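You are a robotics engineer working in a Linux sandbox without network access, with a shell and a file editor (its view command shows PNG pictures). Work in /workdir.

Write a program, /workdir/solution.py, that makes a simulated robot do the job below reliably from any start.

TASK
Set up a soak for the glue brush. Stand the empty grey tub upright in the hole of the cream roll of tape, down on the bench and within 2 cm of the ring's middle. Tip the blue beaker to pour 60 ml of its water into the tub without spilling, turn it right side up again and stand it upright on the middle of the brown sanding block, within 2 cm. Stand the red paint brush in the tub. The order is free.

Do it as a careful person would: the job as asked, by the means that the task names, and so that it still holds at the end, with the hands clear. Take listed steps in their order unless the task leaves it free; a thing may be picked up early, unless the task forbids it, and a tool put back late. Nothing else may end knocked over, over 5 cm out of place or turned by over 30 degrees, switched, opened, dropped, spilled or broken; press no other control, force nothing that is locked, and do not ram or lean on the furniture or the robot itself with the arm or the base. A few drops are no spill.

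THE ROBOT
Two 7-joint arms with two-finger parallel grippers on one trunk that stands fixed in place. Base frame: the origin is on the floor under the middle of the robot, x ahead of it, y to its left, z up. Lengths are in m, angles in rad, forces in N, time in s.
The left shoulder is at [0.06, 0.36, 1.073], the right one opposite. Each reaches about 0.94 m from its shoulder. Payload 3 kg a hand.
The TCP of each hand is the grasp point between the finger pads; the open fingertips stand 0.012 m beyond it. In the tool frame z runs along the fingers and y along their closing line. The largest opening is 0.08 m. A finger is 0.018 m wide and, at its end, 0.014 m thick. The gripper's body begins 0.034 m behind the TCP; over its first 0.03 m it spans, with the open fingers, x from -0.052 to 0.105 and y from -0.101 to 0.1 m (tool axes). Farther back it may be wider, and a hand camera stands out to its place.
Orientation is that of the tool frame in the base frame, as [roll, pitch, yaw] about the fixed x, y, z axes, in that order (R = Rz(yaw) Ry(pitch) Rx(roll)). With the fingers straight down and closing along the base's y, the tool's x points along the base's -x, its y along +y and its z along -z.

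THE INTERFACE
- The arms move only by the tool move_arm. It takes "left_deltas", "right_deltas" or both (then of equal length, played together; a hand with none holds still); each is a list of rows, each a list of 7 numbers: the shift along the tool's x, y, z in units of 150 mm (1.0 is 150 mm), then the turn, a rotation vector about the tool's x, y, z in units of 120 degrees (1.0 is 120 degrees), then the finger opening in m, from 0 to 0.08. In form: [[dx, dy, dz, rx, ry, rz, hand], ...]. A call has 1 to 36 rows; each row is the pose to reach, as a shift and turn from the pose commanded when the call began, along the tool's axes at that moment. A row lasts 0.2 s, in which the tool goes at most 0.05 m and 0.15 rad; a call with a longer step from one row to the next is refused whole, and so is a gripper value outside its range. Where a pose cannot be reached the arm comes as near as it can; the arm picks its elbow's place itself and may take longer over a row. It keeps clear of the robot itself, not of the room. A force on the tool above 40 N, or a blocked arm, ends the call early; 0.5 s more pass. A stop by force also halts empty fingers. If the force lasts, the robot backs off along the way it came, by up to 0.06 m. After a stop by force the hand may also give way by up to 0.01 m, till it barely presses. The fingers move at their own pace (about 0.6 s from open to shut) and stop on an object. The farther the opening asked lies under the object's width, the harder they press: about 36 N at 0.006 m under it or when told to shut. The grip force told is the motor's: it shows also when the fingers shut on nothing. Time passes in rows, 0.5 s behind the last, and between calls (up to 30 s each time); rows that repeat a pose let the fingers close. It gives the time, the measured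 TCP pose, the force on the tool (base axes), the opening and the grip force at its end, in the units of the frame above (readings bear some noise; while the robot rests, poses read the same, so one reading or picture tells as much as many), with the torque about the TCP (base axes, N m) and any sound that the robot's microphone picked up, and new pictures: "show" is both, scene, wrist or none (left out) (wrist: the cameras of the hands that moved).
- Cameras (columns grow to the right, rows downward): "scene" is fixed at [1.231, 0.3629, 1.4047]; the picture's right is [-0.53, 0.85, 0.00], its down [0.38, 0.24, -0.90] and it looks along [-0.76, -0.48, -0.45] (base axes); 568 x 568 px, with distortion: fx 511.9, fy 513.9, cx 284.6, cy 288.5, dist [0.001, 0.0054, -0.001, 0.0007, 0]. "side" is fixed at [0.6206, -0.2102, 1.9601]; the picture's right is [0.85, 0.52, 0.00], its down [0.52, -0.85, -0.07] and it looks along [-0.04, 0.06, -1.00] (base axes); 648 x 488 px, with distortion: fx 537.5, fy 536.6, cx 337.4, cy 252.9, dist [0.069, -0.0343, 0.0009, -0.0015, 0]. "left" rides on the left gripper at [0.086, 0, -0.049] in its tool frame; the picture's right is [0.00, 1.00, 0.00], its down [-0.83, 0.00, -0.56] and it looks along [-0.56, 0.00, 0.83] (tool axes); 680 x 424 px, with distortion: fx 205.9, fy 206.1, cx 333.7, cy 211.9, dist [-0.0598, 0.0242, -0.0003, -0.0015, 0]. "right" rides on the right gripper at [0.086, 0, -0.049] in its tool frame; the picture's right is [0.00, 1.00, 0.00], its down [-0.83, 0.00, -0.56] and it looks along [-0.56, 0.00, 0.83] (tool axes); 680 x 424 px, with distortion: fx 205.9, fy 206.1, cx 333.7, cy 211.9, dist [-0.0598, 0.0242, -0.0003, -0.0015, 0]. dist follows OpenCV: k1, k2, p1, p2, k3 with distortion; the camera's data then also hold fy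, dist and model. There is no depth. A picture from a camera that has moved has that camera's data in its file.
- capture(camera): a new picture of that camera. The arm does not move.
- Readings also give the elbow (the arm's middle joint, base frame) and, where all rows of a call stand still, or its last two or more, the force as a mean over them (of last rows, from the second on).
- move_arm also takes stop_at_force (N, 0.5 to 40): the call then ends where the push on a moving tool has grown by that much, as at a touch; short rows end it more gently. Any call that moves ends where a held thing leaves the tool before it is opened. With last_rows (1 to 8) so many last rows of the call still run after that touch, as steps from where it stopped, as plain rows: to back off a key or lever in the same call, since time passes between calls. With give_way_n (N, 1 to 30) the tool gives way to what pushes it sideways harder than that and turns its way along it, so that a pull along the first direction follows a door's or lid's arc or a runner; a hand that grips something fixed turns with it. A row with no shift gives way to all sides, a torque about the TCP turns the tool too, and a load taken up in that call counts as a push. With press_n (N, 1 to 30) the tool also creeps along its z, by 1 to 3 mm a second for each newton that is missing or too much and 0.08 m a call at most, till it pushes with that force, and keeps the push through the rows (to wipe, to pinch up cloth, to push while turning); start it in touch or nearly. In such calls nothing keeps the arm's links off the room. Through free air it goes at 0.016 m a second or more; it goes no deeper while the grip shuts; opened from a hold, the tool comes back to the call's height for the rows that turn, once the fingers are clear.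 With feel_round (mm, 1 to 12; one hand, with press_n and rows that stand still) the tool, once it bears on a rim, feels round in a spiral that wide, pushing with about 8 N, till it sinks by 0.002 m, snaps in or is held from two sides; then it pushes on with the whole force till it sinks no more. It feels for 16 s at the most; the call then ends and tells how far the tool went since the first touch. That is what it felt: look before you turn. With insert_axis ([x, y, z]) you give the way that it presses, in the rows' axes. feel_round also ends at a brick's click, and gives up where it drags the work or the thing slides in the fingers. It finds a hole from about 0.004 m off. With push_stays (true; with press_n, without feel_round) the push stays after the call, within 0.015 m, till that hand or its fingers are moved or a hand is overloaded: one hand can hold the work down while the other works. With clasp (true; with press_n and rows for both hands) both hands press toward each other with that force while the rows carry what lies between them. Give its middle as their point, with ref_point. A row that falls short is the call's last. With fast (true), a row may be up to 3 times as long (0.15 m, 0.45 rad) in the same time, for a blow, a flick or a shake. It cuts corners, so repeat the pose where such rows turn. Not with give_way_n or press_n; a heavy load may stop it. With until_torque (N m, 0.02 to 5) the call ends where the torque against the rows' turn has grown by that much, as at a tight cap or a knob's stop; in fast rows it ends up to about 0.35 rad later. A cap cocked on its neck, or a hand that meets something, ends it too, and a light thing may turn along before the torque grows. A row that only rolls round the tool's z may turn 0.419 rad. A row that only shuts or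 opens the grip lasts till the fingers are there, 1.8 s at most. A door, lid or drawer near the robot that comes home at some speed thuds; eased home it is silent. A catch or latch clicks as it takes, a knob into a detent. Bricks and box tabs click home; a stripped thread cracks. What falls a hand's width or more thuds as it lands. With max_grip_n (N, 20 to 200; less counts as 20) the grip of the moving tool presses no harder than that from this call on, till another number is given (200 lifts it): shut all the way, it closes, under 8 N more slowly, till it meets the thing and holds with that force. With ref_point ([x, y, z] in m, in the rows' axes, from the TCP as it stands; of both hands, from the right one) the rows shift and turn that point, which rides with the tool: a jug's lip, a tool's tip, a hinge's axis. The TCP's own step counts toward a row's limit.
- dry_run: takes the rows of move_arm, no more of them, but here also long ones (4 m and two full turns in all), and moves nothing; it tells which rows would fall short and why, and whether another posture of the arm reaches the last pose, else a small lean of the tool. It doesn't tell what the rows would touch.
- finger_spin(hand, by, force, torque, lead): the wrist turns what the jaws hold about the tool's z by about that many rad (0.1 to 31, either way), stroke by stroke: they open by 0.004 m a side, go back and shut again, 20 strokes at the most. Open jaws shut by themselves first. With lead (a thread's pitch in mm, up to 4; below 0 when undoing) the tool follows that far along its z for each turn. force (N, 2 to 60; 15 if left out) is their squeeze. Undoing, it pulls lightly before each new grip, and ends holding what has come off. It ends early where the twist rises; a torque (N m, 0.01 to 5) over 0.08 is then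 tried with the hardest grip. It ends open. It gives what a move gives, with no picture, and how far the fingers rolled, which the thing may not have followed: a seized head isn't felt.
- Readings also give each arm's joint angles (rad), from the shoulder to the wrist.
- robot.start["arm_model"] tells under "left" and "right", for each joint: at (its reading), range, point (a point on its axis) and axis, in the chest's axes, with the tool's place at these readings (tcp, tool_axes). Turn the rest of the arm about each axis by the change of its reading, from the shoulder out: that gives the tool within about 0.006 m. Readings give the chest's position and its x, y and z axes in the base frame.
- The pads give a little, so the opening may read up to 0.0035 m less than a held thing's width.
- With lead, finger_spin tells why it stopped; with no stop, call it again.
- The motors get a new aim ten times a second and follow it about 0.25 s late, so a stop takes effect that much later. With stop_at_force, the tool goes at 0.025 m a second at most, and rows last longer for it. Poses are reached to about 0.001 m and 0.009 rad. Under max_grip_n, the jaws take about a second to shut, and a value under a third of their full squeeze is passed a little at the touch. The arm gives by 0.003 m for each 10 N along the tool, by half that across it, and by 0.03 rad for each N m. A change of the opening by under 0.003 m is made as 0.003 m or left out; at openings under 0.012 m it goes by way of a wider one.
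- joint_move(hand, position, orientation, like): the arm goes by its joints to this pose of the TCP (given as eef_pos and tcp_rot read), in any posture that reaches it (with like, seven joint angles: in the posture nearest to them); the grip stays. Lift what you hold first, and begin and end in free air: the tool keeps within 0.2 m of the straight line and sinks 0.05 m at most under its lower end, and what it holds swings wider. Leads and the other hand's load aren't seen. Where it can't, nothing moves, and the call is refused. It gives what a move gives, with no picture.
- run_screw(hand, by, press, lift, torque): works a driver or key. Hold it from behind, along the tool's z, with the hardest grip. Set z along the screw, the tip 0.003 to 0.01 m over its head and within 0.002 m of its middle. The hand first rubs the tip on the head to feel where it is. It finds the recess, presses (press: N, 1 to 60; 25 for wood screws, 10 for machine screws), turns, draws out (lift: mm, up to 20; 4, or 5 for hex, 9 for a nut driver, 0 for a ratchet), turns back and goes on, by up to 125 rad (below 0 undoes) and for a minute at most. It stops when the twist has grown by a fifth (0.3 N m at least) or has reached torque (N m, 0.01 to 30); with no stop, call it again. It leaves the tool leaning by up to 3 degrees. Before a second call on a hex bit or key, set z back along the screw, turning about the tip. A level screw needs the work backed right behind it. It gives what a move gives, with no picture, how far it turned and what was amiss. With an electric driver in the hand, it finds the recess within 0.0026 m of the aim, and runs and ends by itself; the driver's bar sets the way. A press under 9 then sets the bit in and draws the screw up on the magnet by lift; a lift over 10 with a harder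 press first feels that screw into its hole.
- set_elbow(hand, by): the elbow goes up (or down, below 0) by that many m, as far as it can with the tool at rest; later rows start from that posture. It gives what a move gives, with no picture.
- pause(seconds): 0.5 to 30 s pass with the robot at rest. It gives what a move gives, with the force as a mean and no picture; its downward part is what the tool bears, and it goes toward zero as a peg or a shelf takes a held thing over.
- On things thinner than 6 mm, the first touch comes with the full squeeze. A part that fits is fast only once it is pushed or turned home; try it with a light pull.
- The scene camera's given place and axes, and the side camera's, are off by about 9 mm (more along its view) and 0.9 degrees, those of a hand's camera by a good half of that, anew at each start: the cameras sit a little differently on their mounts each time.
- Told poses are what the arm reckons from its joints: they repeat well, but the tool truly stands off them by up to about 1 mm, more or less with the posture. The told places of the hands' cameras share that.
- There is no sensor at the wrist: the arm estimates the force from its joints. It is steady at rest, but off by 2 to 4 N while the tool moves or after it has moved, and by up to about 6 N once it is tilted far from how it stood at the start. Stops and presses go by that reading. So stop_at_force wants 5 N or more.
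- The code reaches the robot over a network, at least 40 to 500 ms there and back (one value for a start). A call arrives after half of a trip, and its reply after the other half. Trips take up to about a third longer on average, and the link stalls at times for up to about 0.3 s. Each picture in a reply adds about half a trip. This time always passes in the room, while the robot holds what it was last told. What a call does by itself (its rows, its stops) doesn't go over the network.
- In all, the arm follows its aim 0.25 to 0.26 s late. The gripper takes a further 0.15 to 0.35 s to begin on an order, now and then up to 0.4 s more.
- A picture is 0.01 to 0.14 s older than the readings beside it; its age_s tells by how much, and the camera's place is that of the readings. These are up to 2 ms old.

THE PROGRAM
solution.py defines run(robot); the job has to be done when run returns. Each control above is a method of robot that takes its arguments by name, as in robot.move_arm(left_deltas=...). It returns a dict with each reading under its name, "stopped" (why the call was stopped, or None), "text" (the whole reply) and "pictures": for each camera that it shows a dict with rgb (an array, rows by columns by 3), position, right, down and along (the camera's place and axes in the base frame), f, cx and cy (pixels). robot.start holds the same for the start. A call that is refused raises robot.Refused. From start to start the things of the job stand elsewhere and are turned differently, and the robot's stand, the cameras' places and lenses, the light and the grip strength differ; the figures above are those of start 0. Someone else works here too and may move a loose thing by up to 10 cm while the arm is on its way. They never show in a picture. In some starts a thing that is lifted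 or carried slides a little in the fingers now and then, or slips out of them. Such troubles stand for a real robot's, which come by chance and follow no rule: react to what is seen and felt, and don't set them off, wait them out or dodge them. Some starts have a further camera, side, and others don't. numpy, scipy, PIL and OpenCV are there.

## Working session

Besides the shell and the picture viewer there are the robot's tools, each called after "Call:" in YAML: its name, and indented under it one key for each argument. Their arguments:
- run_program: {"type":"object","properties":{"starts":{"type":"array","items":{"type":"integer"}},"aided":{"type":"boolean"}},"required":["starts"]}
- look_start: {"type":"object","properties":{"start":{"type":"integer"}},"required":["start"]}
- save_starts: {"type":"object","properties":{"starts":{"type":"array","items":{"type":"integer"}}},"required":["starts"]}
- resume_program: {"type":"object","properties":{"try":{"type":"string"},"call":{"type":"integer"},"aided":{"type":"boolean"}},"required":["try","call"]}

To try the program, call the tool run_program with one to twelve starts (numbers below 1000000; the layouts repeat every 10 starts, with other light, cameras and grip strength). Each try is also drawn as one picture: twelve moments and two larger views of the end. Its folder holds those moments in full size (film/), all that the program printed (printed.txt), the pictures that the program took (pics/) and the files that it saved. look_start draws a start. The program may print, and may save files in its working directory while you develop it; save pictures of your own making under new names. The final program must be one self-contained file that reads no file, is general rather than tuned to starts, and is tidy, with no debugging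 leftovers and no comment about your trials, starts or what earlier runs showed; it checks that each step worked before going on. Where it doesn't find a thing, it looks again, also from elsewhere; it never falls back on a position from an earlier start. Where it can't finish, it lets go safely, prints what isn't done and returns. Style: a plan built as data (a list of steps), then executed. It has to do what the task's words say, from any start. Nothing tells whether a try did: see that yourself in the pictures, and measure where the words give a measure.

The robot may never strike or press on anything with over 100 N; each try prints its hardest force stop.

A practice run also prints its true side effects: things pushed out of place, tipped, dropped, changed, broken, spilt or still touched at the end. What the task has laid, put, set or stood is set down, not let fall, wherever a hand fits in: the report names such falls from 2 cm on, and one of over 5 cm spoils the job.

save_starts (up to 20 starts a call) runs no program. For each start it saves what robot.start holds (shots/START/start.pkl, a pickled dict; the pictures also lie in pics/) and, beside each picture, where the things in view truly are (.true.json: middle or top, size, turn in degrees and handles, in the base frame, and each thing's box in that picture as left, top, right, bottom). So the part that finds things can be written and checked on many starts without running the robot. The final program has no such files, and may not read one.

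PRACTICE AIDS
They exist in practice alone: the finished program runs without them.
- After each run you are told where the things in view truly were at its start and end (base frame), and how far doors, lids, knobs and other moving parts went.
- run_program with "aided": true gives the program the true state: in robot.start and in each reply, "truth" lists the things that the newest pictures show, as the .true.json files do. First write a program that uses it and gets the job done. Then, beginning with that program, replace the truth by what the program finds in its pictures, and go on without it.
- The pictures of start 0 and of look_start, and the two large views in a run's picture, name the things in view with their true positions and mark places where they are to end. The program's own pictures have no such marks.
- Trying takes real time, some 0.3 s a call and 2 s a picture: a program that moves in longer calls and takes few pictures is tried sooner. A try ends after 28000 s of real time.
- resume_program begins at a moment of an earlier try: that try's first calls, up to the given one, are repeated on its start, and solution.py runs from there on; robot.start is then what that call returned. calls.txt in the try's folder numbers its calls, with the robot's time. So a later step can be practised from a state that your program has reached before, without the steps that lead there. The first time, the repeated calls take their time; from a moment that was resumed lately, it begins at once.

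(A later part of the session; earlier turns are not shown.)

```bash
cd /workdir && cat src/c_routes.py src/dev.py e5.py
```

```text
# ---------------------------------------------------------------- routes

TUB_GRIP_DEPTH, BEAKER_GRIP_DEPTH, BRUSH_GRIP_AT = 0.019, 0.015, 0.140
BRUSH_SLANT = rad(16)
TRAVEL_HEIGHT = 0.22


def between(a, b, count):
    """Evenly spread poses after a, up to b."""
    return [a.toward(b, k / count) for k in range(1, count + 1)]


def swivel(pose, pivot, target, angle, count):
    """Poses that carry `pivot` to `target` while they turn by `angle` about the vertical."""
    spins = [(k / count, turn(UP * angle * k / count)) for k in range(1, count + 1)]
    return [Pose(pivot + share * (target - pivot) + spin @ (pose.p - pivot), spin @ pose.R)
            for share, spin in spins]


def tub_grip(foot, heading, lean):
    return Pose(foot + UP * (TUB_H - TUB_GRIP_DEPTH + 0.012 * np.sin(abs(lean))), tool_axes(heading, lean))


def tub_routes(arm, tub, ring):
    """Ways to take the tub from above and to carry it into the ring."""
    routes = []
    for offset, lean in product(rad(np.arange(0, 360, 20)), rad([0, 12, 24])):
        heading = arm.outward((tub + ring) / 2) + offset
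        grip = tub_grip(tub, heading, lean)
        seat = grip.shifted(ring - tub)
        poses = [grip.shifted(UP * 0.14), grip.shifted(UP * 0.05), grip, grip.shifted(UP * 0.04),
                 seat.shifted(UP * 0.04), seat, seat.shifted(UP * 0.08)]
        routes.append(Route((heading, lean), poses, 1.5 * lean + 0.15 * np.cos(offset)))
    return routes


def beaker_grip(foot, heading, lean):
    return Pose(foot + UP * (BEAKER_H - BEAKER_GRIP_DEPTH) - 0.005 * level(heading), tool_axes(heading, lean))


def beside(grip):
    """Where the open hand waits before it slides round the beaker."""
    return grip.shifted(0.03 * UP - 0.025 * grip.R[:, 2])


def beaker_routes(arm, beaker):
    """Ways to take the beaker from its side, with the camera looking down into it."""
    inward = -np.sign(arm.shoulder[1])
    routes = []
    for offset, lean in product(rad(np.arange(30, 125, 10)), rad([60, 50])):
        heading = arm.outward(beaker) + inward * offset
        grip = beaker_grip(beaker, heading, lean)
        poses = [beside(grip).shifted(UP * 0.11), beside(grip), grip, grip.shifted(UP * 0.10)]
        routes.append(Route((heading, lean), poses, 3 * (rad(60) - lean)))
    return routes


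def tipped_beaker(tub, heading, tilt):
    """The beaker, its x toward the lip, tipped over the tub's middle and just clear of its rim."""
    wall = tilt + np.arctan2(BEAKER_R - BEAKER_FOOT_R, BEAKER_H)
    rise = 0.013 + min(BEAKER_H * np.cos(wall), (TUB_R - 0.002) / np.tan(wall))
    axes = turn(UP * heading) @ turn([0, tilt, 0])
    lip = tub + UP * (TUB_H + rise) - 0.002 * level(heading)
    return Pose(lip - axes @ [BEAKER_R, 0, BEAKER_H], axes)


def with_lip(held, skew):
    """The beaker's pose in the hand with its x turned `skew` away from the fingers' direction."""
    axis = held.R[:, 2]
    x = turn(axis * skew) @ unit(np.cross(axis, [0, 1, 0]))
    return Pose(held.p, np.column_stack([x, np.cross(axis, x), axis]))


def wrapped(angle):
    return (angle + np.pi) % (2 * np.pi) - np.pi


def carry(tool, held, goal, count=6):
    """Tool poses that take a held thing, upright as it is, to the pose `goal`."""
    now = tool @ held
    angle = wrapped(bearing(goal.R[:, 0]) - bearing(now.R[:, 0]))
    return swivel(tool, now.p, goal.p, angle, count)[:-1] + [goal @ held.inverse()]


def pour_routes(tool, held, tub, last_tilt):
    """Ways to bring the held beaker over the tub and to tip it."""
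    routes = []
    for spin, skew in product(rad(np.arange(-70, 71, 10)), rad([-40, -20, 0, 20, 40])):
        lipped = with_lip(held, skew)
        heading = bearing((tool @ lipped).R[:, 0]) + spin
        poses = carry(tool, lipped, tipped_beaker(tub, heading, 0))
        poses += [tipped_beaker(tub, heading, t) @ lipped.inverse() for t in np.linspace(0, last_tilt, 9)[1:]]
        routes.append(Route((heading, skew), poses, 0.6 * skew ** 2))
    return routes


def set_down_routes(tool, held, spot):
    """Ways to stand the held beaker on a spot and to draw the hand away."""
    routes, lipped = [], with_lip(held, 0)
    now = tool @ lipped
    for spin in rad(np.arange(-90, 91, 10)):
        axes = turn(UP * (bearing(now.R[:, 0]) + spin))
        down = Pose(spot, axes) @ lipped.inverse()
        poses = carry(tool, lipped, Pose(at_height(spot, now.p[2]), axes))
        routes.append(Route(spin, poses + [down, beside(down), beside(down).shifted(UP * 0.1)]))
    return routes


def brush_grip(brush, flip, lean):
    """The tool round the handle; the brush's frame has x from the bristle tips to the handle, z up."""
    heading = bearing(brush.R[:, 0]) + flip
    tips = 0.012 * np.cos(lean) + 0.009 * abs(np.sin(lean))
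    spot = brush.place([BRUSH_GRIP_AT - 0.006 * np.sin(lean) * np.cos(flip), 0, 0])
    return Pose(spot + UP * (tips + 0.0015 - BRUSH_HALF_THICK), tool_axes(heading, lean))


def standing_brush(tub, heading, slant):
    """The brush on the tub's floor, its handle slanting toward `heading`."""
    axes = turn(UP * heading) @ turn([0, slant - np.pi / 2, 0])
    return Pose(tub + UP * (TUB_FLOOR + 0.002), axes)


def dip_poses(tub, heading, held):
    """Tool poses over the tub, on its floor and against its rim."""
    steep = standing_brush(tub, heading, BRUSH_SLANT / 2)
    brush = [steep.shifted(UP * (TUB_H + 0.015)), steep, standing_brush(tub, heading, BRUSH_SLANT)]
    return [pose @ held.inverse() for pose in brush]


def dip_routes(tool, held, tub):
    """Ways to turn the held brush bristles down and to stand it in the tub."""
    routes, now = [], tool @ held
    facing = bearing(np.cross(now.R[:, 1], UP))
    for spin in rad(np.arange(-200, 201, 20)):
        over, floor, rim = dip_poses(tub, facing + spin, held)
        start = Pose(tool.p, turn(-UP * spin) @ over.R)
        poses = [Pose(tool.p + (over.p - tool.p) * k / 10,
                      turn(UP * spin * k / 10) @ tool.toward(start, k / 10).R) for k in range(1, 11)]
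        routes.append(Route(facing + spin, poses + [floor, rim, rim.shifted(-0.05 * rim.R[:, 2])]))
    return routes


def brush_routes(brush):
    """Ways to pinch the handle, with the camera at either end of the brush."""
    routes = []
    for flip, lean in [(0, 0), (0, rad(-8)), (0, rad(8)), (np.pi, rad(30)), (np.pi, rad(24))]:
        grip = brush_grip(brush, flip, lean)
        routes.append(Route((flip, lean), [grip.shifted(UP * 0.2), grip.shifted(UP * 0.06), grip]))
    return routes


import pickle
LOG = []; TAG = ['']
def TRACE(arm, r):
    if r is arm.robot.start: return
    LOG.append(dict(side=arm.side, tag=TAG[0], r={k: v for k, v in r.items() if k != 'text'}, pose=tuple(arm.pose), aim=tuple(arm.aim)))
    h = arm.side
    extra = [l for l in r['text'].split('\n') if not l.startswith(('left', 'right', 'chest', 't:'))]
    DBG.append(f"{len(LOG)} {TAG[0]} {h[0]} t={r['t']} {np.round(arm.pose.p, 4)} off={np.round((arm.pose.p-arm.aim.p)*1000,1)} o={r[h+'_opening']} g={r[h+'_gripper_force']} F={r[h+'_ft_force']} q={np.round(arm.posture,2)} {extra}")
DBG = []
def SAVE(robot):
    for e in LOG:
        for p in e['r'].get('pictures', {}).values():
            if isinstance(p['rgb'], np.ndarray): p['rgb'] = cv2.imencode('.png', p['rgb'])[1].tobytes()
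    pickle.dump(dict(start=robot.start, log=LOG), open('log.pkl', 'wb'))
    open('dbg.txt', 'w').write('\n'.join(DBG) + '\n')
def run(robot):
    try: job(robot)
    except Setback as e: print('SETBACK',TAG[0],e)
    finally: SAVE(robot)

def job(robot):
    L,R=Arm(robot,'left'),Arm(robot,'right'); Z=0.85; T={}
    NAMES={'glue tub':'tub','masking tape':'ring','water beaker':'beaker','sanding block':'block','paint brush':'brush'}
    def absorb(r):
        for t in r['truth']:
            n=NAMES.get(t['name'])
            if n:
                if n in T and n!=HELD[0] and np.linalg.norm(np.subtract(T[n]['centre'],t['centre']))>0.006: print('MOVED',n,T[n]['centre'],t['centre'],t['tilt'],'at',TAG[0],len(LOG))
                T[n]=t
    HELD=[None]
    def look(A,tag):
        TAG[0]=tag; r=robot.capture(camera=A.side); absorb(r)
        LOG.append(dict(side=A.side,tag=tag,r=r,pose=tuple(A.pose),aim=tuple(A.aim)))
        if HELD[0]:
            t=T[HELD[0]]; DBG.append(f"{len(LOG)}   look {tag} in hand {np.round(A.pose.inverse().place(t['centre'])*1000,1)} tilt {t['tilt']}")
    foot=lambda n:at_height(T[n]['centre'],Z)
    def posts(*names):
        S=dict(tub=(TUB_R,TUB_H),ring=(RING_R,RING_H),beaker=(BEAKER_R,BEAKER_H),block=(0.06,0.03))
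        return [(*T[n]['centre'][:2],S[n][0],T[n]['foot_top_z'][1]) for n in names]
    def park(A):
        s=np.sign(A.shoulder[1]); p=Pose(np.array([0.5,0.45*s,1.15]),tool_axes(np.pi))
        A.swing(p,A.chain.solve(A.chain.home[None],p.p[None],p.R[None],20)[0][0])
    absorb(robot.start)
    for A,y in((L,0.24),(R,-0.3)):
        A.move(Pose(np.array([0.62,y,1.13]),tool_axes(np.pi))); look(A,'survey')
    park(L)
    R.move(Pose(foot('ring')+UP*0.17,tool_axes(np.pi))) if apart(foot('ring'),R.shoulder)<0.77 else None
    look(R,'ring')
    c=rate_routes(R.chain,tub_routes(R,foot('tub'),foot('ring')),posts('beaker','block'),Z)[0]
    R.swing(c.poses[0],c.posture); look(R,'tub_high')
    R.move(tub_grip(foot('tub'),*c.tag).shifted(UP*0.065)); look(R,'tub_mid')
    R.move(tub_grip(foot('tub'),*c.tag).shifted(UP*0.042)); look(R,'tub_low')
    g=tub_grip(foot('tub'),*c.tag); R.move(g,stop_at_force=8); R.grip(0.0); HELD[0]='tub'; look(R,'tub_held')
    off=R.pose.p-foot('tub')
    R.move(g.shifted(UP*0.036)); look(R,'tub_lift')
    R.move(Pose(foot('ring')+off+UP*0.036,g.R)); look(R,'tub_over')
    R.move(Pose(foot('ring')+off+UP*0.028,g.R)); look(R,'tub_near')
    ok=R.glide(Pose(foot('ring')+off-UP*0.001,g.R),speed=0.02,stop_at_force=22); look(R,'tub_in'); print('seat',ok,R.pose.p[2]-Z-off[2])
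    R.grip(OPEN); HELD[0]=None
    R.move(R.aim.shifted(UP*0.07),speed=0.08); look(R,'tub_done')
    R.move(R.aim.shifted(UP*0.07)); park(R)
    c=rate_routes(L.chain,beaker_routes(L,foot('beaker')),posts('tub','ring','block'),Z)[0]
    L.swing(c.poses[0],c.posture); look(L,'beaker_high')
    g=beaker_grip(foot('beaker'),*c.tag); L.move(beside(g).shifted(UP*0.03)); look(L,'beaker_mid')
    g=beaker_grip(foot('beaker'),*c.tag); L.move(beside(g)); look(L,'beaker_low')
    g=beaker_grip(foot('beaker'),*c.tag); L.move(g,stop_at_force=8); look(L,'beaker_open'); L.grip(0.0); HELD[0]='beaker'; look(L,'beaker_held')
    held=L.pose.inverse()@Pose(foot('beaker'),np.eye(3))
    L.move(g.shifted(UP*0.10),speed=0.08); look(L,'beaker_lift')
    c=rate_routes(L.chain,pour_routes(L.aim,held,foot('tub'),rad(76)),posts('tub','ring','block'),Z,L.posture)[0]
    hd,skew=c.tag; held=with_lip(held,skew); print('pour',np.degrees(c.tag).round(),c.cost)
    tip=lambda a,b:[tipped_beaker(foot('tub'),hd,t)@held.inverse() for t in np.linspace(rad(a),rad(b),2+abs(a-b)//5)]
    L.move(*c.poses[:6],speed=0.08,spin=0.35); look(L,'up0')
    L.move(*tip(0,20),spin=0.3,speed=0.08,hold=1); look(L,'t20')
    L.move(*tip(20,35),spin=0.2,speed=0.08,hold=1); look(L,'t35')
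    L.move(*tip(35,58),spin=0.1,hold=3); look(L,'t58')
    L.move(*tip(58,0),spin=0.3,speed=0.08,hold=1); look(L,'up1')
    L.move(*tip(0,50),spin=0.3,speed=0.08); L.move(*tip(50,66),spin=0.1,hold=3); look(L,'t66')
    L.move(*tip(66,35),spin=0.3,speed=0.08,hold=1); look(L,'t35b')
    L.move(*tip(35,0),spin=0.3,speed=0.08,hold=1); look(L,'up2')
    spot=foot('block')+UP*0.03
    c=rate_routes(L.chain,set_down_routes(L.aim,held,spot),posts('tub','ring','block'),Z,L.posture)[0]
    h=c.poses[5].R[:,2]; h=unit(h*[1,1,0])
    L.move(*c.poses[:5],c.poses[5].shifted(-0.07*h),speed=0.08,spin=0.35); look(L,'block_view')
    sh=foot('block')+UP*0.03-spot
    L.move(c.poses[5].shifted(sh),c.poses[6].shifted(sh+UP*0.008),speed=0.08); look(L,'block_near')
    L.glide(c.poses[6].shifted(sh-UP*0.002),speed=0.01,stop_at_force=6); L.grip(OPEN); HELD[0]=None
    L.move(beside(L.aim),speed=0.05); L.move(L.aim.shifted(UP*0.1)); look(L,'beaker_done'); park(L)
    def brush():
        ax=turn(UP*rad(T['brush']['yaw']+180)); return Pose(foot('brush')+UP*0.006-ax[:,0]*0.088,ax)
    best=None
    for c in rate_routes(R.chain,brush_routes(brush()),posts('tub','ring'),Z,fingers=False)[:12]:
        d=rate_routes(R.chain,dip_routes(c.poses[0],c.poses[2].inverse()@brush(),foot('tub')),posts('tub','ring','beaker'),Z,c.posture)
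        if d and (best is None or c.cost+d[0].cost<best[0]): best=(c.cost+d[0].cost,c)
    c=best[1]; print('brush',np.degrees(c.tag),best[0])
    R.swing(c.poses[0],c.posture); look(R,'brush_high')
    R.jaws=0.045
    R.move(brush_grip(brush(),*c.tag).shifted(UP*0.06)); look(R,'brush_low')
    g=brush_grip(brush(),*c.tag); R.move(g.shifted(UP*0.012)); R.glide(g,stop_at_force=8); R.grip(0.0); HELD[0]='brush'; look(R,'brush_held')
    held=R.pose.inverse()@brush()
    R.move(g.shifted(UP*0.2)); look(R,'brush_lift')
    c=rate_routes(R.chain,dip_routes(R.aim,held,foot('tub')),posts('tub','ring','beaker'),Z,R.posture)[0]
    R.move(*c.poses[:10]); look(R,'brush_over')
    P=dip_poses(foot('tub'),c.tag,held)
    R.move(P[1].shifted(UP*0.02),speed=0.06); look(R,'brush_mid'); R.glide(P[1],P[2],speed=0.02,stop_at_force=6); look(R,'brush_in')
    R.grip(0.045); HELD[0]=None; look(R,'brush_free')
    R.move(R.aim.shifted(-0.05*R.aim.R[:,2]),speed=0.05); look(R,'brush_back'); R.move(R.aim.shifted(UP*0.1)); look(R,'brush_done'); park(R); look(R,'end')
    print({n:(t['centre'],t['tilt']) for n,t in T.items()})
```

```bash
cd /workdir && cat dl.py camlib.py; ls runs
```

```text
import pickle,cv2,numpy as np,sys,glob
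def load(d):
    D=pickle.load(open(d+'/log.pkl','rb'))
    for e in D['log']:
        for p in e['r'].get('pictures',{}).values():
            if isinstance(p['rgb'],bytes): p['rgb']=cv2.imdecode(np.frombuffer(p['rgb'],np.uint8),1)
    return D
def shots(D): return [(i+1,e) for i,e in enumerate(D['log']) if e['r'].get('pictures')]
def sheet(ims,cols,out='v/a.png'):
    h=max(i.shape[0] for i in ims); w=max(i.shape[1] for i in ims)
    ims=[cv2.copyMakeBorder(i,0,h-i.shape[0],0,w-i.shape[1],0) for i in ims]
    while len(ims)%cols: ims.append(np.zeros_like(ims[0]))
    cv2.imwrite(out,np.vstack([np.hstack(ims[k:k+cols]) for k in range(0,len(ims),cols)]))
def tile(rgb,label,sc=1,box=None):
    im=rgb[:,:,::-1] if box is None else rgb[box[1]:box[3],box[0]:box[2],::-1]
    im=cv2.resize(np.ascontiguousarray(im),None,fx=sc,fy=sc,interpolation=cv2.INTER_CUBIC if sc>1 else cv2.INTER_AREA); cv2.putText(im,label,(4,13),0,0.45,(0,255,0),1); return im
if __name__=='__main__':
    # dl.py dirs(comma) cols scale x0,y0,x1,y1 tags...
    ims=[]
    for d in sys.argv[1].split(','):
      for dd in sorted(glob.glob('runs/'+d)):
        D=load(dd)
        for i,e in shots(D):
            if e['tag'] in sys.argv[5:] or str(i) in sys.argv[5:]:
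                ims.append(tile(list(e['r']['pictures'].values())[0]['rgb'],f"{dd.split('start')[1]} {i} {e['tag']}",float(sys.argv[3]),list(map(int,sys.argv[4].split(',')))))
    sheet(ims,int(sys.argv[2]))
import numpy as np, cv2, pickle
from scipy.spatial.transform import Rotation as Rot
from scipy.optimize import least_squares
from scipy import ndimage as ndi
class View:
    def __init__(s,pic,fix=np.zeros(6)):
        s.pic=pic; s.rgb=pic['rgb']; s.C0=np.array(pic['position'],float)
        M=np.column_stack([pic['right'],pic['down'],pic['along']]); u,_,vt=np.linalg.svd(M); s.R0=u@vt
        s.f=np.array([pic['f'],pic.get('fy',pic['f'])]); s.c=np.array([pic['cx'],pic['cy']]); s.d=np.array(pic.get('dist',np.zeros(5)),float)
        s.set(fix)
    def set(s,fix):
        s.C=s.C0+s.R0@fix[:3]; s.R=s.R0@Rot.from_rotvec(fix[3:]).as_matrix(); return s
    def dist(s,x,y):
        k1,k2,p1,p2,k3=s.d; r2=x*x+y*y; g=1+r2*(k1+r2*(k2+r2*k3))
        return x*g+2*p1*x*y+p2*(r2+2*x*x), y*g+p1*(r2+2*y*y)+2*p2*x*y
    def proj(s,P):
        Q=(np.asarray(P)-s.C)@s.R; z=np.maximum(Q[...,2],1e-3)
        return np.stack(s.dist(Q[...,0]/z,Q[...,1]/z),-1)*s.f+s.c
    def norm(s,uv):
        t=(np.asarray(uv,float)-s.c)/s.f; n=t.copy()
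        for _ in range(20): n=n+0.8*(t-np.stack(s.dist(n[...,0],n[...,1]),-1))
        return np.concatenate([n,np.ones_like(n[...,:1])],-1)
    def ray(s,uv): return s.norm(uv)@s.R.T
    def onz(s,uv,z):
        d=s.ray(uv); return s.C+d*((z-s.C[2])/d[...,2])[...,None]
    def top(s,c,z,half,res):
        g=np.arange(-half,half,res); X,Y=np.meshgrid(c[0]-g,c[1]-g,indexing='ij')
        P=np.stack([X,Y,np.full_like(X,z)],-1); uv=s.proj(P).astype(np.float32)
        uv[((P-s.C)@s.R)[...,2]<0.01]=-5
        return cv2.remap(s.rgb,uv[...,0],uv[...,1],cv2.INTER_CUBIC),uv
def featcal(views,z=0.85,verbose=True):
    sift=cv2.SIFT_create(1500,contrastThreshold=0.01); F=[]
    for v in views:
        im,uv=v.top([0.78,v.C0[1]],z,0.3,0.001); g=cv2.cvtColor(im,cv2.COLOR_RGB2GRAY)
        m=((uv[...,0]>8)&(uv[...,0]<v.rgb.shape[1]-8)&(uv[...,1]>8)&(uv[...,1]<275)).astype(np.uint8)
        k,d=sift.detectAndCompute(g,m); pt=np.array([p.pt for p in k]).reshape(-1,2)
        px=np.stack([ndi.map_coordinates(uv[...,i],pt[:,::-1].T,order=1) for i in (0,1)],-1)
        F.append((px,d,v.onz(px,z),v.norm(px)))
    M=[]; bf=cv2.BFMatcher()
    for i in range(len(views)):
        for j in range(i):
            if len(F[i][0])<3 or len(F[j][0])<3: continue
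            mm=[(a.queryIdx,a.trainIdx) for a,b in bf.knnMatch(F[i][1],F[j][1],k=2) if a.distance<0.75*b.distance]
            mm=np.array([m for m in mm if np.linalg.norm(F[i][2][m[0]]-F[j][2][m[1]])<0.03])
            if len(mm)>5: M.append((i,j,F[i][3][mm[:,0]],F[j][3][mm[:,1]]))
    def res(x):
        for v in views: v.set(x[:6])
        o=[]
        for i,j,a,b in M:
            da=a@views[i].R.T; db=b@views[j].R.T; ta=(x[6]-views[i].C[2])/da[:,2]; tb=(x[6]-views[j].C[2])/db[:,2]
            o.append((((views[i].C+da*ta[:,None])-(views[j].C+db*tb[:,None]))[:,:2]/np.hypot(ta,tb)[:,None]*200).ravel())
        return np.concatenate(o)
    r=least_squares(res,np.r_[np.zeros(6),z],loss='soft_l1',f_scale=0.5,x_scale=0.01)
    r=least_squares(res,r.x,loss='cauchy',f_scale=0.5,x_scale=0.01)
    e=res(r.x)
    if verbose: print('fix mm',np.round(r.x[:3]*1000,1),'deg',np.round(np.degrees(r.x[3:6]),2),'z',round(r.x[6],4),'n',len(e)//2,'med',np.median(np.abs(e)).round(2))
    return r.x
002_start0
003_start2
004_start2
005_start2
006_start2
007_start1
007_start3
```

Call:
run_program:
  starts: [0,4,5,6,7,8,9,12]
  aided: true

```text
start 0: the program ran to its end; ended at 149 s after 93 calls; force stops 0; side effects: none; picture: runs/008_start0/film.png
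truly, at the start (base frame, m): glue tub middle [0.594, -0.304, 0.893], turned 177.0 degrees; workbench top top [0.952, -0.05, 0.85], turned -180.0 degrees; water beaker middle [0.763, 0.109, 0.89], turned -119.0 degrees; sanding block middle [0.619, 0.197, 0.865], turned 156.0 degrees; paint brush middle [0.732, -0.461, 0.857], turned -128.0 degrees
truly, at the end (base frame, m): glue tub middle [0.749, -0.041, 0.893], turned 178.0 degrees; workbench top top [0.952, -0.05, 0.85], turned -180.0 degrees; water beaker middle [0.625, 0.192, 0.92], turned -101.0 degrees; sanding block middle [0.619, 0.197, 0.865], turned 156.0 degrees; paint brush middle [0.744, -0.018, 0.929], turned -77.0 degrees
truly, parts that move: left bench drawer slides from 0 (shut) to 380 (open) mm: 0 at the start, 0 to 0 on the way, 0 at the end; right cam lock turns from 0 (shut) to 185 (open) degrees: 0 at the start, 0 to 0 on the way, 0 at the end; side panel runner roller turns from 0 (shut) to 360 (open) degrees: 0 at the start, 0 to 0 on the way, 0 at the end; right bench drawer slides from 0 (shut) to 380 (open) mm: 0 at the start, 0 to 0 on the way, 0 at the end; screwdriver bit turns from 0 (shut) to 360 (open) degrees: 0 at the start, 0 to 0 on the way, 0 at the end; clutch collar turns from 0 (shut) to 315 (open) degrees: 315 at the start, 315 to 315 on the way, 315 at the end; screwdriver trigger slides from 0 (shut) to 7 (open) mm: -0 at the start, -0 to -0 on the way, -0 at the end; direction switch slides from 0 (shut) to 12 (open) mm: 0 at the start, 0 to 0 on the way, 0 at the end
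seat True -0.00040000000000006697
pour [-120.  -20.] 0.5673017335998759
MOVED beaker [0.623, 0.194, 0.936] [0.625, 0.192, 0.92] 0 at beaker_done 67
brush [180.  24.] 1.7912583197914131
MOVED brush [0.732, -0.461, 0.857] [0.73, -0.403, 0.857] 0 at brush_low 72
MOVED brush [0.743, -0.016, 0.945] [0.744, -0.018, 0.929] 57 at brush_free 86
{'tub': ([0.749, -0.041, 0.893], 0), 'beaker': ([0.625, 0.192, 0.92], 0), 'block': ([0.619, 0.197, 0.865], 0), 'brush': ([0.744, -0.018, 0.929], 57), 'ring': ([0.749, -0.042, 0.862], 0)}

start 4: the program ran to its end; ended at 161 s after 93 calls; force stops 0; side effects: none; picture: runs/008_start4/film.png
truly, at the start (base frame, m): glue tub middle [0.694, -0.231, 0.893], turned 87.0 degrees; workbench top top [0.902, 0.0, 0.85], turned -180.0 degrees; water beaker middle [0.69, 0.104, 0.89], turned 179.0 degrees; sanding block middle [0.596, 0.343, 0.865], turned -20.0 degrees; paint brush middle [0.638, -0.538, 0.857], turned 94.0 degrees; masking tape middle [0.553, 0.117, 0.862], turned 180.0 degrees
truly, at the end (base frame, m): glue tub middle [0.554, 0.117, 0.893], turned 86.0 degrees; workbench top top [0.902, 0.0, 0.85], turned -180.0 degrees; water beaker middle [0.596, 0.343, 0.92], turned -170.0 degrees; sanding block middle [0.596, 0.343, 0.865], turned -21.0 degrees; paint brush middle [0.572, 0.101, 0.929], turned 137.0 degrees; inspection sticker middle [0.823, -0.435, 0.862], turned -83.0 degrees; masking tape middle [0.554, 0.117, 0.862], turned 180.0 degrees
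truly, parts that move: left bench drawer slides from 0 (shut) to 380 (open) mm: 0 at the start, 0 to 0 on the way, 0 at the end; right cam lock turns from 0 (shut) to 185 (open) degrees: 0 at the start, 0 to 0 on the way, 0 at the end; direction switch slides from 0 (shut) to 12 (open) mm: 0 at the start, 0 to 0 on the way, 0 at the end; side panel runner roller turns from 0 (shut) to 360 (open) degrees: 0 at the start, 0 to 0 on the way, 0 at the end; right bench drawer slides from 0 (shut) to 380 (open) mm: 0 at the start, 0 to 0 on the way, 0 at the end; clutch collar turns from 0 (shut) to 315 (open) degrees: 315 at the start, 315 to 315 on the way, 315 at the end; screwdriver bit turns from 0 (shut) to 360 (open) degrees: 0 at the start, 0 to 0 on the way, 0 at the end; screwdriver trigger slides from 0 (shut) to 7 (open) mm: -0 at the start, -0 to -0 on the way, -0 at the end
seat True -9.999999999998899e-05
pour [-122.    0.] 0.6515285127812415
MOVED beaker [0.596, 0.343, 0.928] [0.596, 0.343, 0.92] 0 at beaker_done 67
brush [ 0. -8.] 0.638124591013518
MOVED brush [0.638, -0.538, 0.857] [0.705, -0.545, 0.857] 0 at brush_low 72
MOVED brush [0.573, 0.099, 0.943] [0.572, 0.101, 0.929] 57 at brush_free 86
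{'tub': ([0.554, 0.117, 0.893], 0), 'beaker': ([0.596, 0.343, 0.92], 0), 'block': ([0.596, 0.343, 0.865], 0), 'brush': ([0.572, 0.101, 0.929], 57), 'ring': ([0.554, 0.117, 0.862], 0)}

start 5: the program ran to its end; ended at 148 s after 93 calls; force stops 0; side effects: none; picture: runs/008_start5/film.png
truly, at the start (base frame, m): glue tub middle [0.765, -0.289, 0.893], turned -102.0 degrees; workbench top top [1.002, -0.05, 0.85], turned 180.0 degrees; water beaker middle [0.681, 0.081, 0.89], turned 123.0 degrees; sanding block middle [0.796, 0.331, 0.865], turned 75.0 degrees; paint brush middle [0.712, -0.454, 0.857], turned 177.0 degrees
truly, at the end (base frame, m): glue tub middle [0.712, -0.073, 0.893], turned -102.0 degrees; workbench top top [1.002, -0.05, 0.85], turned 180.0 degrees; water beaker middle [0.796, 0.331, 0.92], turned 144.0 degrees; sanding block middle [0.796, 0.331, 0.865], turned 75.0 degrees; paint brush middle [0.729, -0.089, 0.929], turned 137.0 degrees
truly, parts that move: left bench drawer slides from 0 (shut) to 380 (open) mm: 0 at the start, 0 to 0 on the way, 0 at the end; side panel runner roller turns from 0 (shut) to 360 (open) degrees: 0 at the start, 0 to 0 on the way, 0 at the end; right bench drawer slides from 0 (shut) to 380 (open) mm: 0 at the start, 0 to 0 on the way, 0 at the end; screwdriver bit turns from 0 (shut) to 360 (open) degrees: 0 at the start, 0 to 0 on the way, 0 at the end; clutch collar turns from 0 (shut) to 315 (open) degrees: 315 at the start, 315 to 315 on the way, 315 at the end; screwdriver trigger slides from 0 (shut) to 7 (open) mm: -0 at the start, -0 to -0 on the way, -0 at the end; direction switch slides from 0 (shut) to 12 (open) mm: 0 at the start, 0 to 0 on the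 way, 0 at the end; drawer box right wheel turns from 0 (shut) to 360 (open) degrees: 0 at the start, 0 to 0 on the way, 0 at the end
seat True 0.0
pour [-124.  -20.] 0.6227758520220736
MOVED beaker [0.796, 0.33, 0.929] [0.796, 0.331, 0.92] 0 at beaker_done 67
brush [0. 0.] 1.0858492794095
MOVED brush [0.729, -0.09, 0.941] [0.729, -0.089, 0.929] 57 at brush_free 86
{'tub': ([0.712, -0.073, 0.893], 0), 'beaker': ([0.796, 0.331, 0.92], 0), 'block': ([0.796, 0.331, 0.865], 0), 'brush': ([0.729, -0.089, 0.929], 57), 'ring': ([0.712, -0.073, 0.862], 0)}

start 6: the program ran to its end; ended at 164 s after 93 calls; force stops 0; side effects: none; picture: runs/008_start6/film.png
truly, at the start (base frame, m): glue tub middle [0.586, -0.205, 0.893], turned 20.0 degrees; workbench top top [0.902, 0.0, 0.85], turned -180.0 degrees; water beaker middle [0.718, 0.094, 0.89], turned -173.0 degrees; sanding block middle [0.653, 0.35, 0.865], turned -56.0 degrees; paint brush middle [0.549, -0.455, 0.857], turned -123.0 degrees; cam bolt middle [0.874, 0.21, 0.874], turned -89.0 degrees; drawer runner middle [0.821, 0.0, 0.867], turned -91.0 degrees; direction switch middle [1.033, 0.124, 1.044], slid to 0.0 (shut 0.0, open 0.012); runner side panel middle [0.84, 0.0, 0.856], turned -91.0 degrees; bolted drawer front middle [0.867, 0.345, 0.856], turned -89.0 degrees; clutch collar middle [1.022, 0.05, 1.018], turned to 315.0 degrees (shut 0.0, open 315.0)
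truly, at the end (base frame, m): glue tub middle [0.706, -0.113, 0.893], turned 20.0 degrees; workbench top top [0.902, 0.0, 0.85], turned -180.0 degrees; water beaker middle [0.653, 0.35, 0.92], turned -144.0 degrees; sanding block middle [0.653, 0.35, 0.865], turned -56.0 degrees; paint brush middle [0.703, -0.09, 0.929], turned -83.0 degrees; inspection sticker middle [0.823, -0.435, 0.862], turned -83.0 degrees
truly, parts that move: direction switch slides from 0 (shut) to 12 (open) mm: 0 at the start, 0 to 0 on the way, 0 at the end; clutch collar turns from 0 (shut) to 315 (open) degrees: 315 at the start, 315 to 315 on the way, 315 at the end; left bench drawer slides from 0 (shut) to 380 (open) mm: 0 at the start, 0 to 0 on the way, 0 at the end; right cam lock turns from 0 (shut) to 185 (open) degrees: 0 at the start, 0 to 0 on the way, 0 at the end; side panel runner roller turns from 0 (shut) to 360 (open) degrees: 0 at the start, 0 to 0 on the way, 0 at the end; right bench drawer slides from 0 (shut) to 380 (open) mm: 0 at the start, 0 to 0 on the way, 0 at the end; screwdriver bit turns from 0 (shut) to 360 (open) degrees: 0 at the start, 0 to 0 on the way, 0 at the end; screwdriver trigger slides from 0 (shut) to 7 (open) mm: -0 at the start, -0 to -0 on the way, -0 at the end
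seat True 0.00019999999999997797
pour [-122.  -20.] 0.893653087715248
MOVED beaker [0.653, 0.35, 0.928] [0.653, 0.35, 0.92] 0 at beaker_done 67
brush [180.  24.] 0.8183939769402697
MOVED brush [0.549, -0.455, 0.857] [0.606, -0.495, 0.857] 0 at brush_low 72
MOVED brush [0.705, -0.088, 0.94] [0.703, -0.09, 0.929] 57 at brush_free 86
{'tub': ([0.706, -0.113, 0.893], 0), 'beaker': ([0.653, 0.35, 0.92], 0), 'block': ([0.653, 0.35, 0.865], 0), 'brush': ([0.703, -0.09, 0.929], 57), 'ring': ([0.706, -0.113, 0.862], 0)}

start 7: the program ran to its end; ended at 180 s after 93 calls; force stops 0; side effects: none; picture: runs/008_start7/film.png
truly, at the start (base frame, m): glue tub middle [0.63, -0.183, 0.893], turned -88.0 degrees; workbench top top [0.902, 0.0, 0.85], turned -180.0 degrees; water beaker middle [0.542, 0.224, 0.89], turned -121.0 degrees; sanding block middle [0.567, 0.37, 0.865], turned 165.0 degrees; paint brush middle [0.609, -0.356, 0.857], turned 102.0 degrees; cam bolt middle [0.874, 0.21, 0.874], turned -89.0 degrees; right cam lock middle [0.919, 0.553, 1.118], turned to 0.0 degrees (shut 0.0, open 185.0); bolted drawer front middle [0.867, 0.345, 0.856], turned -89.0 degrees; direction switch middle [1.033, 0.124, 1.044], slid to 0.0 (shut 0.0, open 0.012)
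truly, at the end (base frame, m): glue tub middle [0.679, -0.065, 0.893], turned -88.0 degrees; workbench top top [0.902, 0.0, 0.85], turned -180.0 degrees; water beaker middle [0.567, 0.369, 0.92], turned -161.0 degrees; sanding block middle [0.567, 0.37, 0.865], turned 165.0 degrees; paint brush middle [0.692, -0.085, 0.929], turned 124.0 degrees; inspection sticker middle [0.823, -0.435, 0.862], turned -83.0 degrees
truly, parts that move: right cam lock turns from 0 (shut) to 185 (open) degrees: 0 at the start, 0 to 0 on the way, 0 at the end; direction switch slides from 0 (shut) to 12 (open) mm: 0 at the start, 0 to 0 on the way, 0 at the end; left bench drawer slides from 0 (shut) to 380 (open) mm: 0 at the start, 0 to 0 on the way, 0 at the end; side panel runner roller turns from 0 (shut) to 360 (open) degrees: 0 at the start, 0 to 0 on the way, 0 at the end; right bench drawer slides from 0 (shut) to 380 (open) mm: 0 at the start, 0 to 0 on the way, 0 at the end; screwdriver bit turns from 0 (shut) to 360 (open) degrees: 0 at the start, 0 to 0 on the way, 0 at the end; clutch collar turns from 0 (shut) to 315 (open) degrees: 315 at the start, 315 to 315 on the way, 315 at the end; screwdriver trigger slides from 0 (shut) to 7 (open) mm: -0 at the start, -0 to -0 on the way, -0 at the end
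seat True 0.000300000000000078
pour [-116.    0.] 0.8249220910887592
MOVED beaker [0.567, 0.369, 0.928] [0.567, 0.369, 0.92] 0 at beaker_done 67
brush [ 0. -8.] 0.6468714050776014
MOVED brush [0.691, -0.086, 0.941] [0.692, -0.085, 0.929] 57 at brush_free 86
{'tub': ([0.679, -0.065, 0.893], 0), 'beaker': ([0.567, 0.369, 0.92], 0), 'block': ([0.567, 0.37, 0.865], 0), 'brush': ([0.692, -0.085, 0.929], 57), 'ring': ([0.678, -0.066, 0.862], 0)}

start 8: the program ran to its end; ended at 158 s after 93 calls; force stops 0; side effects: none; picture: runs/008_start8/film.png
truly, at the start (base frame, m): glue tub middle [0.742, -0.163, 0.893], turned 143.0 degrees; workbench top top [0.952, 0.0, 0.85], turned 180.0 degrees; water beaker middle [0.752, 0.145, 0.89], turned -100.0 degrees; sanding block middle [0.655, 0.365, 0.865], turned 26.0 degrees; paint brush middle [0.72, -0.337, 0.857], turned -112.0 degrees; side panel runner roller middle [0.868, -0.136, 0.868], turned to 0.0 degrees (shut 0.0, open 360.0); masking tape middle [0.73, -0.015, 0.862], turned 180.0 degrees; drawer knob middle [0.917, -0.335, 0.871], turned -89.0 degrees; runner screw middle [0.868, -0.1, 0.86], turned -91.0 degrees; inspection sticker middle [0.873, -0.436, 0.862], turned -83.0 degrees
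truly, at the end (base frame, m): glue tub middle [0.73, -0.015, 0.893], turned 143.0 degrees; workbench top top [0.952, 0.0, 0.85], turned 180.0 degrees; water beaker middle [0.655, 0.366, 0.92], turned -80.0 degrees; sanding block middle [0.655, 0.365, 0.865], turned 26.0 degrees; paint brush middle [0.729, 0.008, 0.929], turned -89.0 degrees
truly, parts that move: side panel runner roller turns from 0 (shut) to 360 (open) degrees: 0 at the start, 0 to 0 on the way, 0 at the end; left bench drawer slides from 0 (shut) to 380 (open) mm: 0 at the start, 0 to 0 on the way, 0 at the end; right bench drawer slides from 0 (shut) to 380 (open) mm: 0 at the start, 0 to 0 on the way, 0 at the end; screwdriver bit turns from 0 (shut) to 360 (open) degrees: 0 at the start, 0 to 0 on the way, 0 at the end; clutch collar turns from 0 (shut) to 315 (open) degrees: 315 at the start, 315 to 315 on the way, 315 at the end; screwdriver trigger slides from 0 (shut) to 7 (open) mm: -0 at the start, -0 to -0 on the way, -0 at the end; direction switch slides from 0 (shut) to 12 (open) mm: 0 at the start, 0 to 0 on the way, 0 at the end; grey-label battery release turns from 0 (shut) to 9 (open) degrees: -0 at the start, -0 to -0 on the way, -0 at the end
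seat True 0.00019999999999997797
pour [-127.  -20.] 0.7385622986237442
MOVED beaker [0.655, 0.365, 0.929] [0.655, 0.366, 0.92] 0 at beaker_done 67
brush [180.  24.] 0.8849068223570375
MOVED brush [0.72, -0.337, 0.857] [0.673, -0.369, 0.857] 0 at brush_low 72
MOVED brush [0.73, 0.009, 0.94] [0.729, 0.008, 0.929] 57 at brush_free 86
{'tub': ([0.73, -0.015, 0.893], 0), 'beaker': ([0.655, 0.366, 0.92], 0), 'block': ([0.655, 0.365, 0.865], 0), 'brush': ([0.729, 0.008, 0.929], 57), 'ring': ([0.73, -0.015, 0.862], 0)}

start 9: the program ran to its end; ended at 119 s after 62 calls; force stops 0; side effects: water cup is still touched; picture: runs/008_start9/film.png
truly, at the start (base frame, m): glue tub middle [0.796, -0.156, 0.893], turned -160.0 degrees; workbench top top [1.002, 0.05, 0.85], turned -180.0 degrees; water beaker middle [0.74, 0.307, 0.89], turned -84.0 degrees; sanding block middle [0.809, 0.442, 0.865], turned 111.0 degrees; paint brush middle [0.66, -0.394, 0.857], turned 82.0 degrees
truly, at the end (base frame, m): glue tub middle [0.699, -0.028, 0.893], turned -155.0 degrees; workbench top top [1.002, 0.05, 0.85], turned -180.0 degrees; water beaker middle [0.804, 0.452, 0.926], turned -70.0 degrees; sanding block middle [0.809, 0.442, 0.865], turned 111.0 degrees; paint brush middle [0.66, -0.394, 0.857], turned 82.0 degrees; bolted drawer front middle [0.967, 0.395, 0.856], turned -89.0 degrees; cam bolt middle [0.97, 0.531, 0.874], turned -89.0 degrees; drawer box right wheel middle [0.969, 0.592, 0.864], turned to 0.0 degrees (shut 0.0, open 360.0); left bench drawer middle [0.806, 0.33, 0.729], slid to 0.0 (shut 0.0, open 0.38); cam bolt middle [0.974, 0.26, 0.874], turned -89.0 degrees; cross-head screwdriver middle [1.085, 0.39,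 0.863], turned 93.0 degrees; frontless drawer box middle [0.989, 0.74, 1.0], turned -90.0 degrees; rubber mallet middle [1.127, 0.73, 0.879], turned -90.0 degrees; assembly leaflet middle [1.189, 0.395, 0.85], its own corners [[1.115, 0.5, 0.85], [1.115, 0.29, 0.85], [1.263, 0.29, 0.85], [1.263, 0.5, 0.85]], 99% lying open; grey-label battery release middle [1.137, 0.205, 0.87], turned to -0.0 degrees (shut 0.0, open 9.0); drawer runner middle [0.921, 0.05, 0.867], turned -91.0 degrees
truly, parts that move: right bench drawer slides from 0 (shut) to 380 (open) mm: 0 at the start, 0 to 0 on the way, 0 at the end; side panel runner roller turns from 0 (shut) to 360 (open) degrees: 0 at the start, 0 to 0 on the way, 0 at the end; screwdriver bit turns from 0 (shut) to 360 (open) degrees: 0 at the start, 0 to 0 on the way, 0 at the end; clutch collar turns from 0 (shut) to 315 (open) degrees: 315 at the start, 315 to 315 on the way, 315 at the end; left bench drawer slides from 0 (shut) to 380 (open) mm: 0 at the start, 0 to 0 on the way, 0 at the end; drawer box right wheel turns from 0 (shut) to 360 (open) degrees: 0 at the start, 0 to 0 on the way, 0 at the end; direction switch slides from 0 (shut) to 12 (open) mm: 0 at the start, 0 to 0 on the way, 0 at the end; screwdriver trigger slides from 0 (shut) to 7 (open) mm: -0 at the start, -0 to -0 on the way, -0 at the end
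seat True 0.00019999999999997797
pour [-124.  -20.] 0.6403038418520957
SETBACK block_view the left arm fell short by 9 mm

start 12: the program ran to its end; ended at 171 s after 93 calls; force stops 0; side effects: none; picture: runs/008_start12/film.png
truly, at the start (base frame, m): glue tub middle [0.72, -0.164, 0.893], turned 66.0 degrees; workbench top top [1.002, 0.0, 0.85], turned 180.0 degrees; water beaker middle [0.721, 0.095, 0.89], turned 94.0 degrees; sanding block middle [0.753, 0.368, 0.865], turned 165.0 degrees; paint brush middle [0.683, -0.342, 0.857], turned -176.0 degrees; masking tape middle [0.663, -0.015, 0.862], turned 180.0 degrees
truly, at the end (base frame, m): glue tub middle [0.663, -0.014, 0.893], turned 66.0 degrees; workbench top top [1.002, 0.0, 0.85], turned 180.0 degrees; water beaker middle [0.753, 0.367, 0.92], turned 102.0 degrees; sanding block middle [0.753, 0.368, 0.865], turned 165.0 degrees; paint brush middle [0.682, -0.028, 0.929], turned 143.0 degrees
truly, parts that move: left bench drawer slides from 0 (shut) to 380 (open) mm: 0 at the start, 0 to 0 on the way, 0 at the end; side panel runner roller turns from 0 (shut) to 360 (open) degrees: 0 at the start, 0 to 0 on the way, 0 at the end; right bench drawer slides from 0 (shut) to 380 (open) mm: 0 at the start, 0 to 0 on the way, 0 at the end; screwdriver bit turns from 0 (shut) to 360 (open) degrees: 0 at the start, 0 to 0 on the way, 0 at the end; clutch collar turns from 0 (shut) to 315 (open) degrees: 315 at the start, 315 to 315 on the way, 315 at the end; direction switch slides from 0 (shut) to 12 (open) mm: 0 at the start, 0 to 0 on the way, 0 at the end; screwdriver trigger slides from 0 (shut) to 7 (open) mm: -0 at the start, -0 to -0 on the way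, -0 at the end; drawer box right wheel turns from 0 (shut) to 360 (open) degrees: 0 at the start, 0 to 0 on the way, 0 at the end
seat True -9.999999999998899e-05
pour [-132.  -20.] 0.6815190188407462
MOVED beaker [0.754, 0.367, 0.929] [0.753, 0.367, 0.92] 0 at beaker_done 67
brush [ 0. -8.] 0.806206375710812
MOVED brush [0.684, -0.028, 0.941] [0.682, -0.028, 0.929] 57 at brush_free 86
{'tub': ([0.663, -0.014, 0.893], 0), 'beaker': ([0.753, 0.367, 0.92], 0), 'block': ([0.753, 0.368, 0.865], 0), 'brush': ([0.682, -0.028, 0.929], 57), 'ring': ([0.663, -0.015, 0.862], 0)}
```

```bash
cd /workdir && for s in 0 4 5 6 7 8 9 12; do echo == $s; grep "look" runs/008_start$s/dbg.txt | awk '{$1="";print}' | grep -E "tub_held|tub_in|beaker_held|beaker_lift|up0|t58|up1|t66|up2|block_near|brush_held|brush_lift|brush_over|brush_in"; done
```

```text
== 0
 look tub_held in hand [ 0.2 -0.1 23.1] tilt 0
 look tub_in in hand [-0.1 0.2 22.7] tilt 0
 look beaker_held in hand [-18.8 -0.2 16.5] tilt 0
 look beaker_lift in hand [-18.2 -1. 16.8] tilt 0
 look up0 in hand [-16.4 -1.1 14.8] tilt 2
 look t58 in hand [-12.8 -0.6 16.4] tilt 55
 look up1 in hand [-12.5 -1.1 15.6] tilt 5
 look t66 in hand [-12.9 -1. 16. ] tilt 63
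 look up2 in hand [-10.2 -0.5 16.4] tilt 7
 look block_near in hand [-9.8 -1.4 16.9] tilt 7
 look brush_held in hand [45.4 0.9 30.2] tilt 1
 look brush_lift in hand [46.1 0.4 31. ] tilt 1
 look brush_over in hand [39.7 0.3 30.3] tilt 84
 look brush_in in hand [40.2 0.3 30.2] tilt 76
== 4
 look tub_held in hand [-0. 0.1 22.7] tilt 0
 look tub_in in hand [-0.1 0.1 23.6] tilt 0
 look beaker_held in hand [-19.2 -0.5 17.1] tilt 0
 look beaker_lift in hand [-19.4 -0.1 17.1] tilt 0
 look up0 in hand [-18.8 -0.1 17. ] tilt 0
 look t58 in hand [-19.5 0.3 17.1] tilt 58
 look up1 in hand [-19. -0.4 17. ] tilt 0
 look t66 in hand [-19. -0.5 17. ] tilt 66
 look up2 in hand [-18.6 0.4 17.2] tilt 0
 look block_near in hand [-18.6 -0.4 17.4] tilt 0
 look brush_held in hand [-51.3 0.2 15.3] tilt 0
 look brush_lift in hand [-51.3 0.3 16. ] tilt 0
 look brush_over in hand [-47.1 -0.5 17.1] tilt 84
 look brush_in in hand [-48.1 0.2 17.2] tilt 76
== 5
 look tub_held in hand [ 0.2 -0. 23.1] tilt 0
 look tub_in in hand [ 0.1 0.3 24.1] tilt 0
 look beaker_held in hand [-19.4 -0.2 16.7] tilt 0
 look beaker_lift in hand [-18.9 -0. 17.5] tilt 0
 look up0 in hand [-18.3 0.9 16.5] tilt 0
 look t58 in hand [-18.6 0.1 17.1] tilt 58
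 look up1 in hand [-19.1 0.7 17.1] tilt 0
 look t66 in hand [-18.7 0.3 17. ] tilt 66
 look up2 in hand [-18.3 0.6 17.4] tilt 0
 look block_near in hand [-18.8 0.7 17. ] tilt 0
 look brush_held in hand [-52.5 -0.2 6.2] tilt 0
 look brush_lift in hand [-52.8 0.1 6.5] tilt 0
 look brush_over in hand [-52.2 0.1 7. ] tilt 82
 look brush_in in hand [-52.5 -0. 6.8] tilt 74
== 6
 look tub_held in hand [-0.5 0.2 23. ] tilt 0
 look tub_in in hand [ 0. 0.3 23.2] tilt 0
 look beaker_held in hand [-18.7 -0.3 17. ] tilt 0
 look beaker_lift in hand [-18.7 -0.5 16.4] tilt 0
 look up0 in hand [-18.7 0.3 17.1] tilt 0
 look t58 in hand [-19.2 -0.2 16.6] tilt 58
 look up1 in hand [-18.3 0.5 16.7] tilt 0
 look t66 in hand [-18.6 0.5 17. ] tilt 66
 look up2 in hand [-18.3 0.3 17.1] tilt 0
 look block_near in hand [-19. -0.1 17.1] tilt 0
 look brush_held in hand [46.5 -0. 30.3] tilt 0
 look brush_lift in hand [46.9 0. 30.8] tilt 0
 look brush_over in hand [46.6 -0.4 30.5] tilt 82
 look brush_in in hand [46. -0.6 31.5] tilt 74
== 7
 look tub_held in hand [-0.2 -0.1 22.7] tilt 0
 look tub_in in hand [ 0.3 -0.5 23. ] tilt 0
 look beaker_held in hand [-19.2 -0.1 16.6] tilt 0
 look beaker_lift in hand [-18.9 -0.2 16.7] tilt 0
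 look up0 in hand [-18. -0.8 16.7] tilt 0
 look t58 in hand [-18.9 -0.7 15.9] tilt 58
 look up1 in hand [-18.7 -0.5 17.3] tilt 0
 look t66 in hand [-18.7 -0.5 16.5] tilt 66
 look up2 in hand [-18. 0.1 17.5] tilt 0
 look block_near in hand [-18.9 -0.4 17.1] tilt 0
 look brush_held in hand [-51.1 -0.6 14.4] tilt 1
 look brush_lift in hand [-51.4 -0.2 15.4] tilt 1
 look brush_over in hand [-51.8 -0.3 15.3] tilt 82
 look brush_in in hand [-51. -0. 15.5] tilt 74
== 8
 look tub_held in hand [ 0.1 0.2 22.9] tilt 0
 look tub_in in hand [ 0.2 0.1 24.1] tilt 0
 look beaker_held in hand [-18.8 -0. 17.8] tilt 0
 look beaker_lift in hand [-18.8 0.1 16.9] tilt 0
 look up0 in hand [-18.4 0.3 16.7] tilt 0
 look t58 in hand [-19.7 -0.1 17.5] tilt 58
 look up1 in hand [-18.9 0.6 17.1] tilt 0
 look t66 in hand [-19. 0.4 17.4] tilt 66
 look up2 in hand [-18.8 0.3 16.9] tilt 0
 look block_near in hand [-18.4 0.3 17.1] tilt 0
 look brush_held in hand [46.2 -0.6 30.9] tilt 0
 look brush_lift in hand [46.1 -0.1 31.4] tilt 0
 look brush_over in hand [46. -0.7 32.1] tilt 82
 look brush_in in hand [45.8 -0.1 31.8] tilt 74
== 9
 look tub_held in hand [-5.2 0.9 25.1] tilt 0
 look tub_in in hand [-5.5 0.2 26.2] tilt 0
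 look beaker_held in hand [-19.2 0.2 17.4] tilt 0
 look beaker_lift in hand [-30.6 0.3 24.6] tilt 1
 look up0 in hand [-30.9 0.7 24.7] tilt 1
 look t58 in hand [-35.2 -0.6 12.6] tilt 75
 look up1 in hand [-35.2 -0.6 13.2] tilt 18
 look t66 in hand [-35.5 -0.9 13.1] tilt 83
 look up2 in hand [-34.6 -1. 13. ] tilt 18
== 12
 look tub_held in hand [ 0.5 -1. 22.6] tilt 0
 look tub_in in hand [-0.6 -0.4 23.5] tilt 0
 look beaker_held in hand [-19.4 0.1 16.8] tilt 0
 look beaker_lift in hand [-19.2 -0.2 17.3] tilt 0
 look up0 in hand [-19.8 -0.3 16.9] tilt 0
 look t58 in hand [-19.1 0. 17.5] tilt 58
 look up1 in hand [-18.9 0.4 17.1] tilt 0
 look t66 in hand [-18.9 -0.4 17.4] tilt 66
 look up2 in hand [-19.3 -0.3 17.3] tilt 0
 look block_near in hand [-18.2 0.2 17. ] tilt 1
 look brush_held in hand [-51.4 0.7 15.3] tilt 2
 look brush_lift in hand [-51. 0.6 16. ] tilt 2
 look brush_over in hand [-50.9 0.3 16.3] tilt 82
 look brush_in in hand [-51.5 0.3 15.9] tilt 75
```

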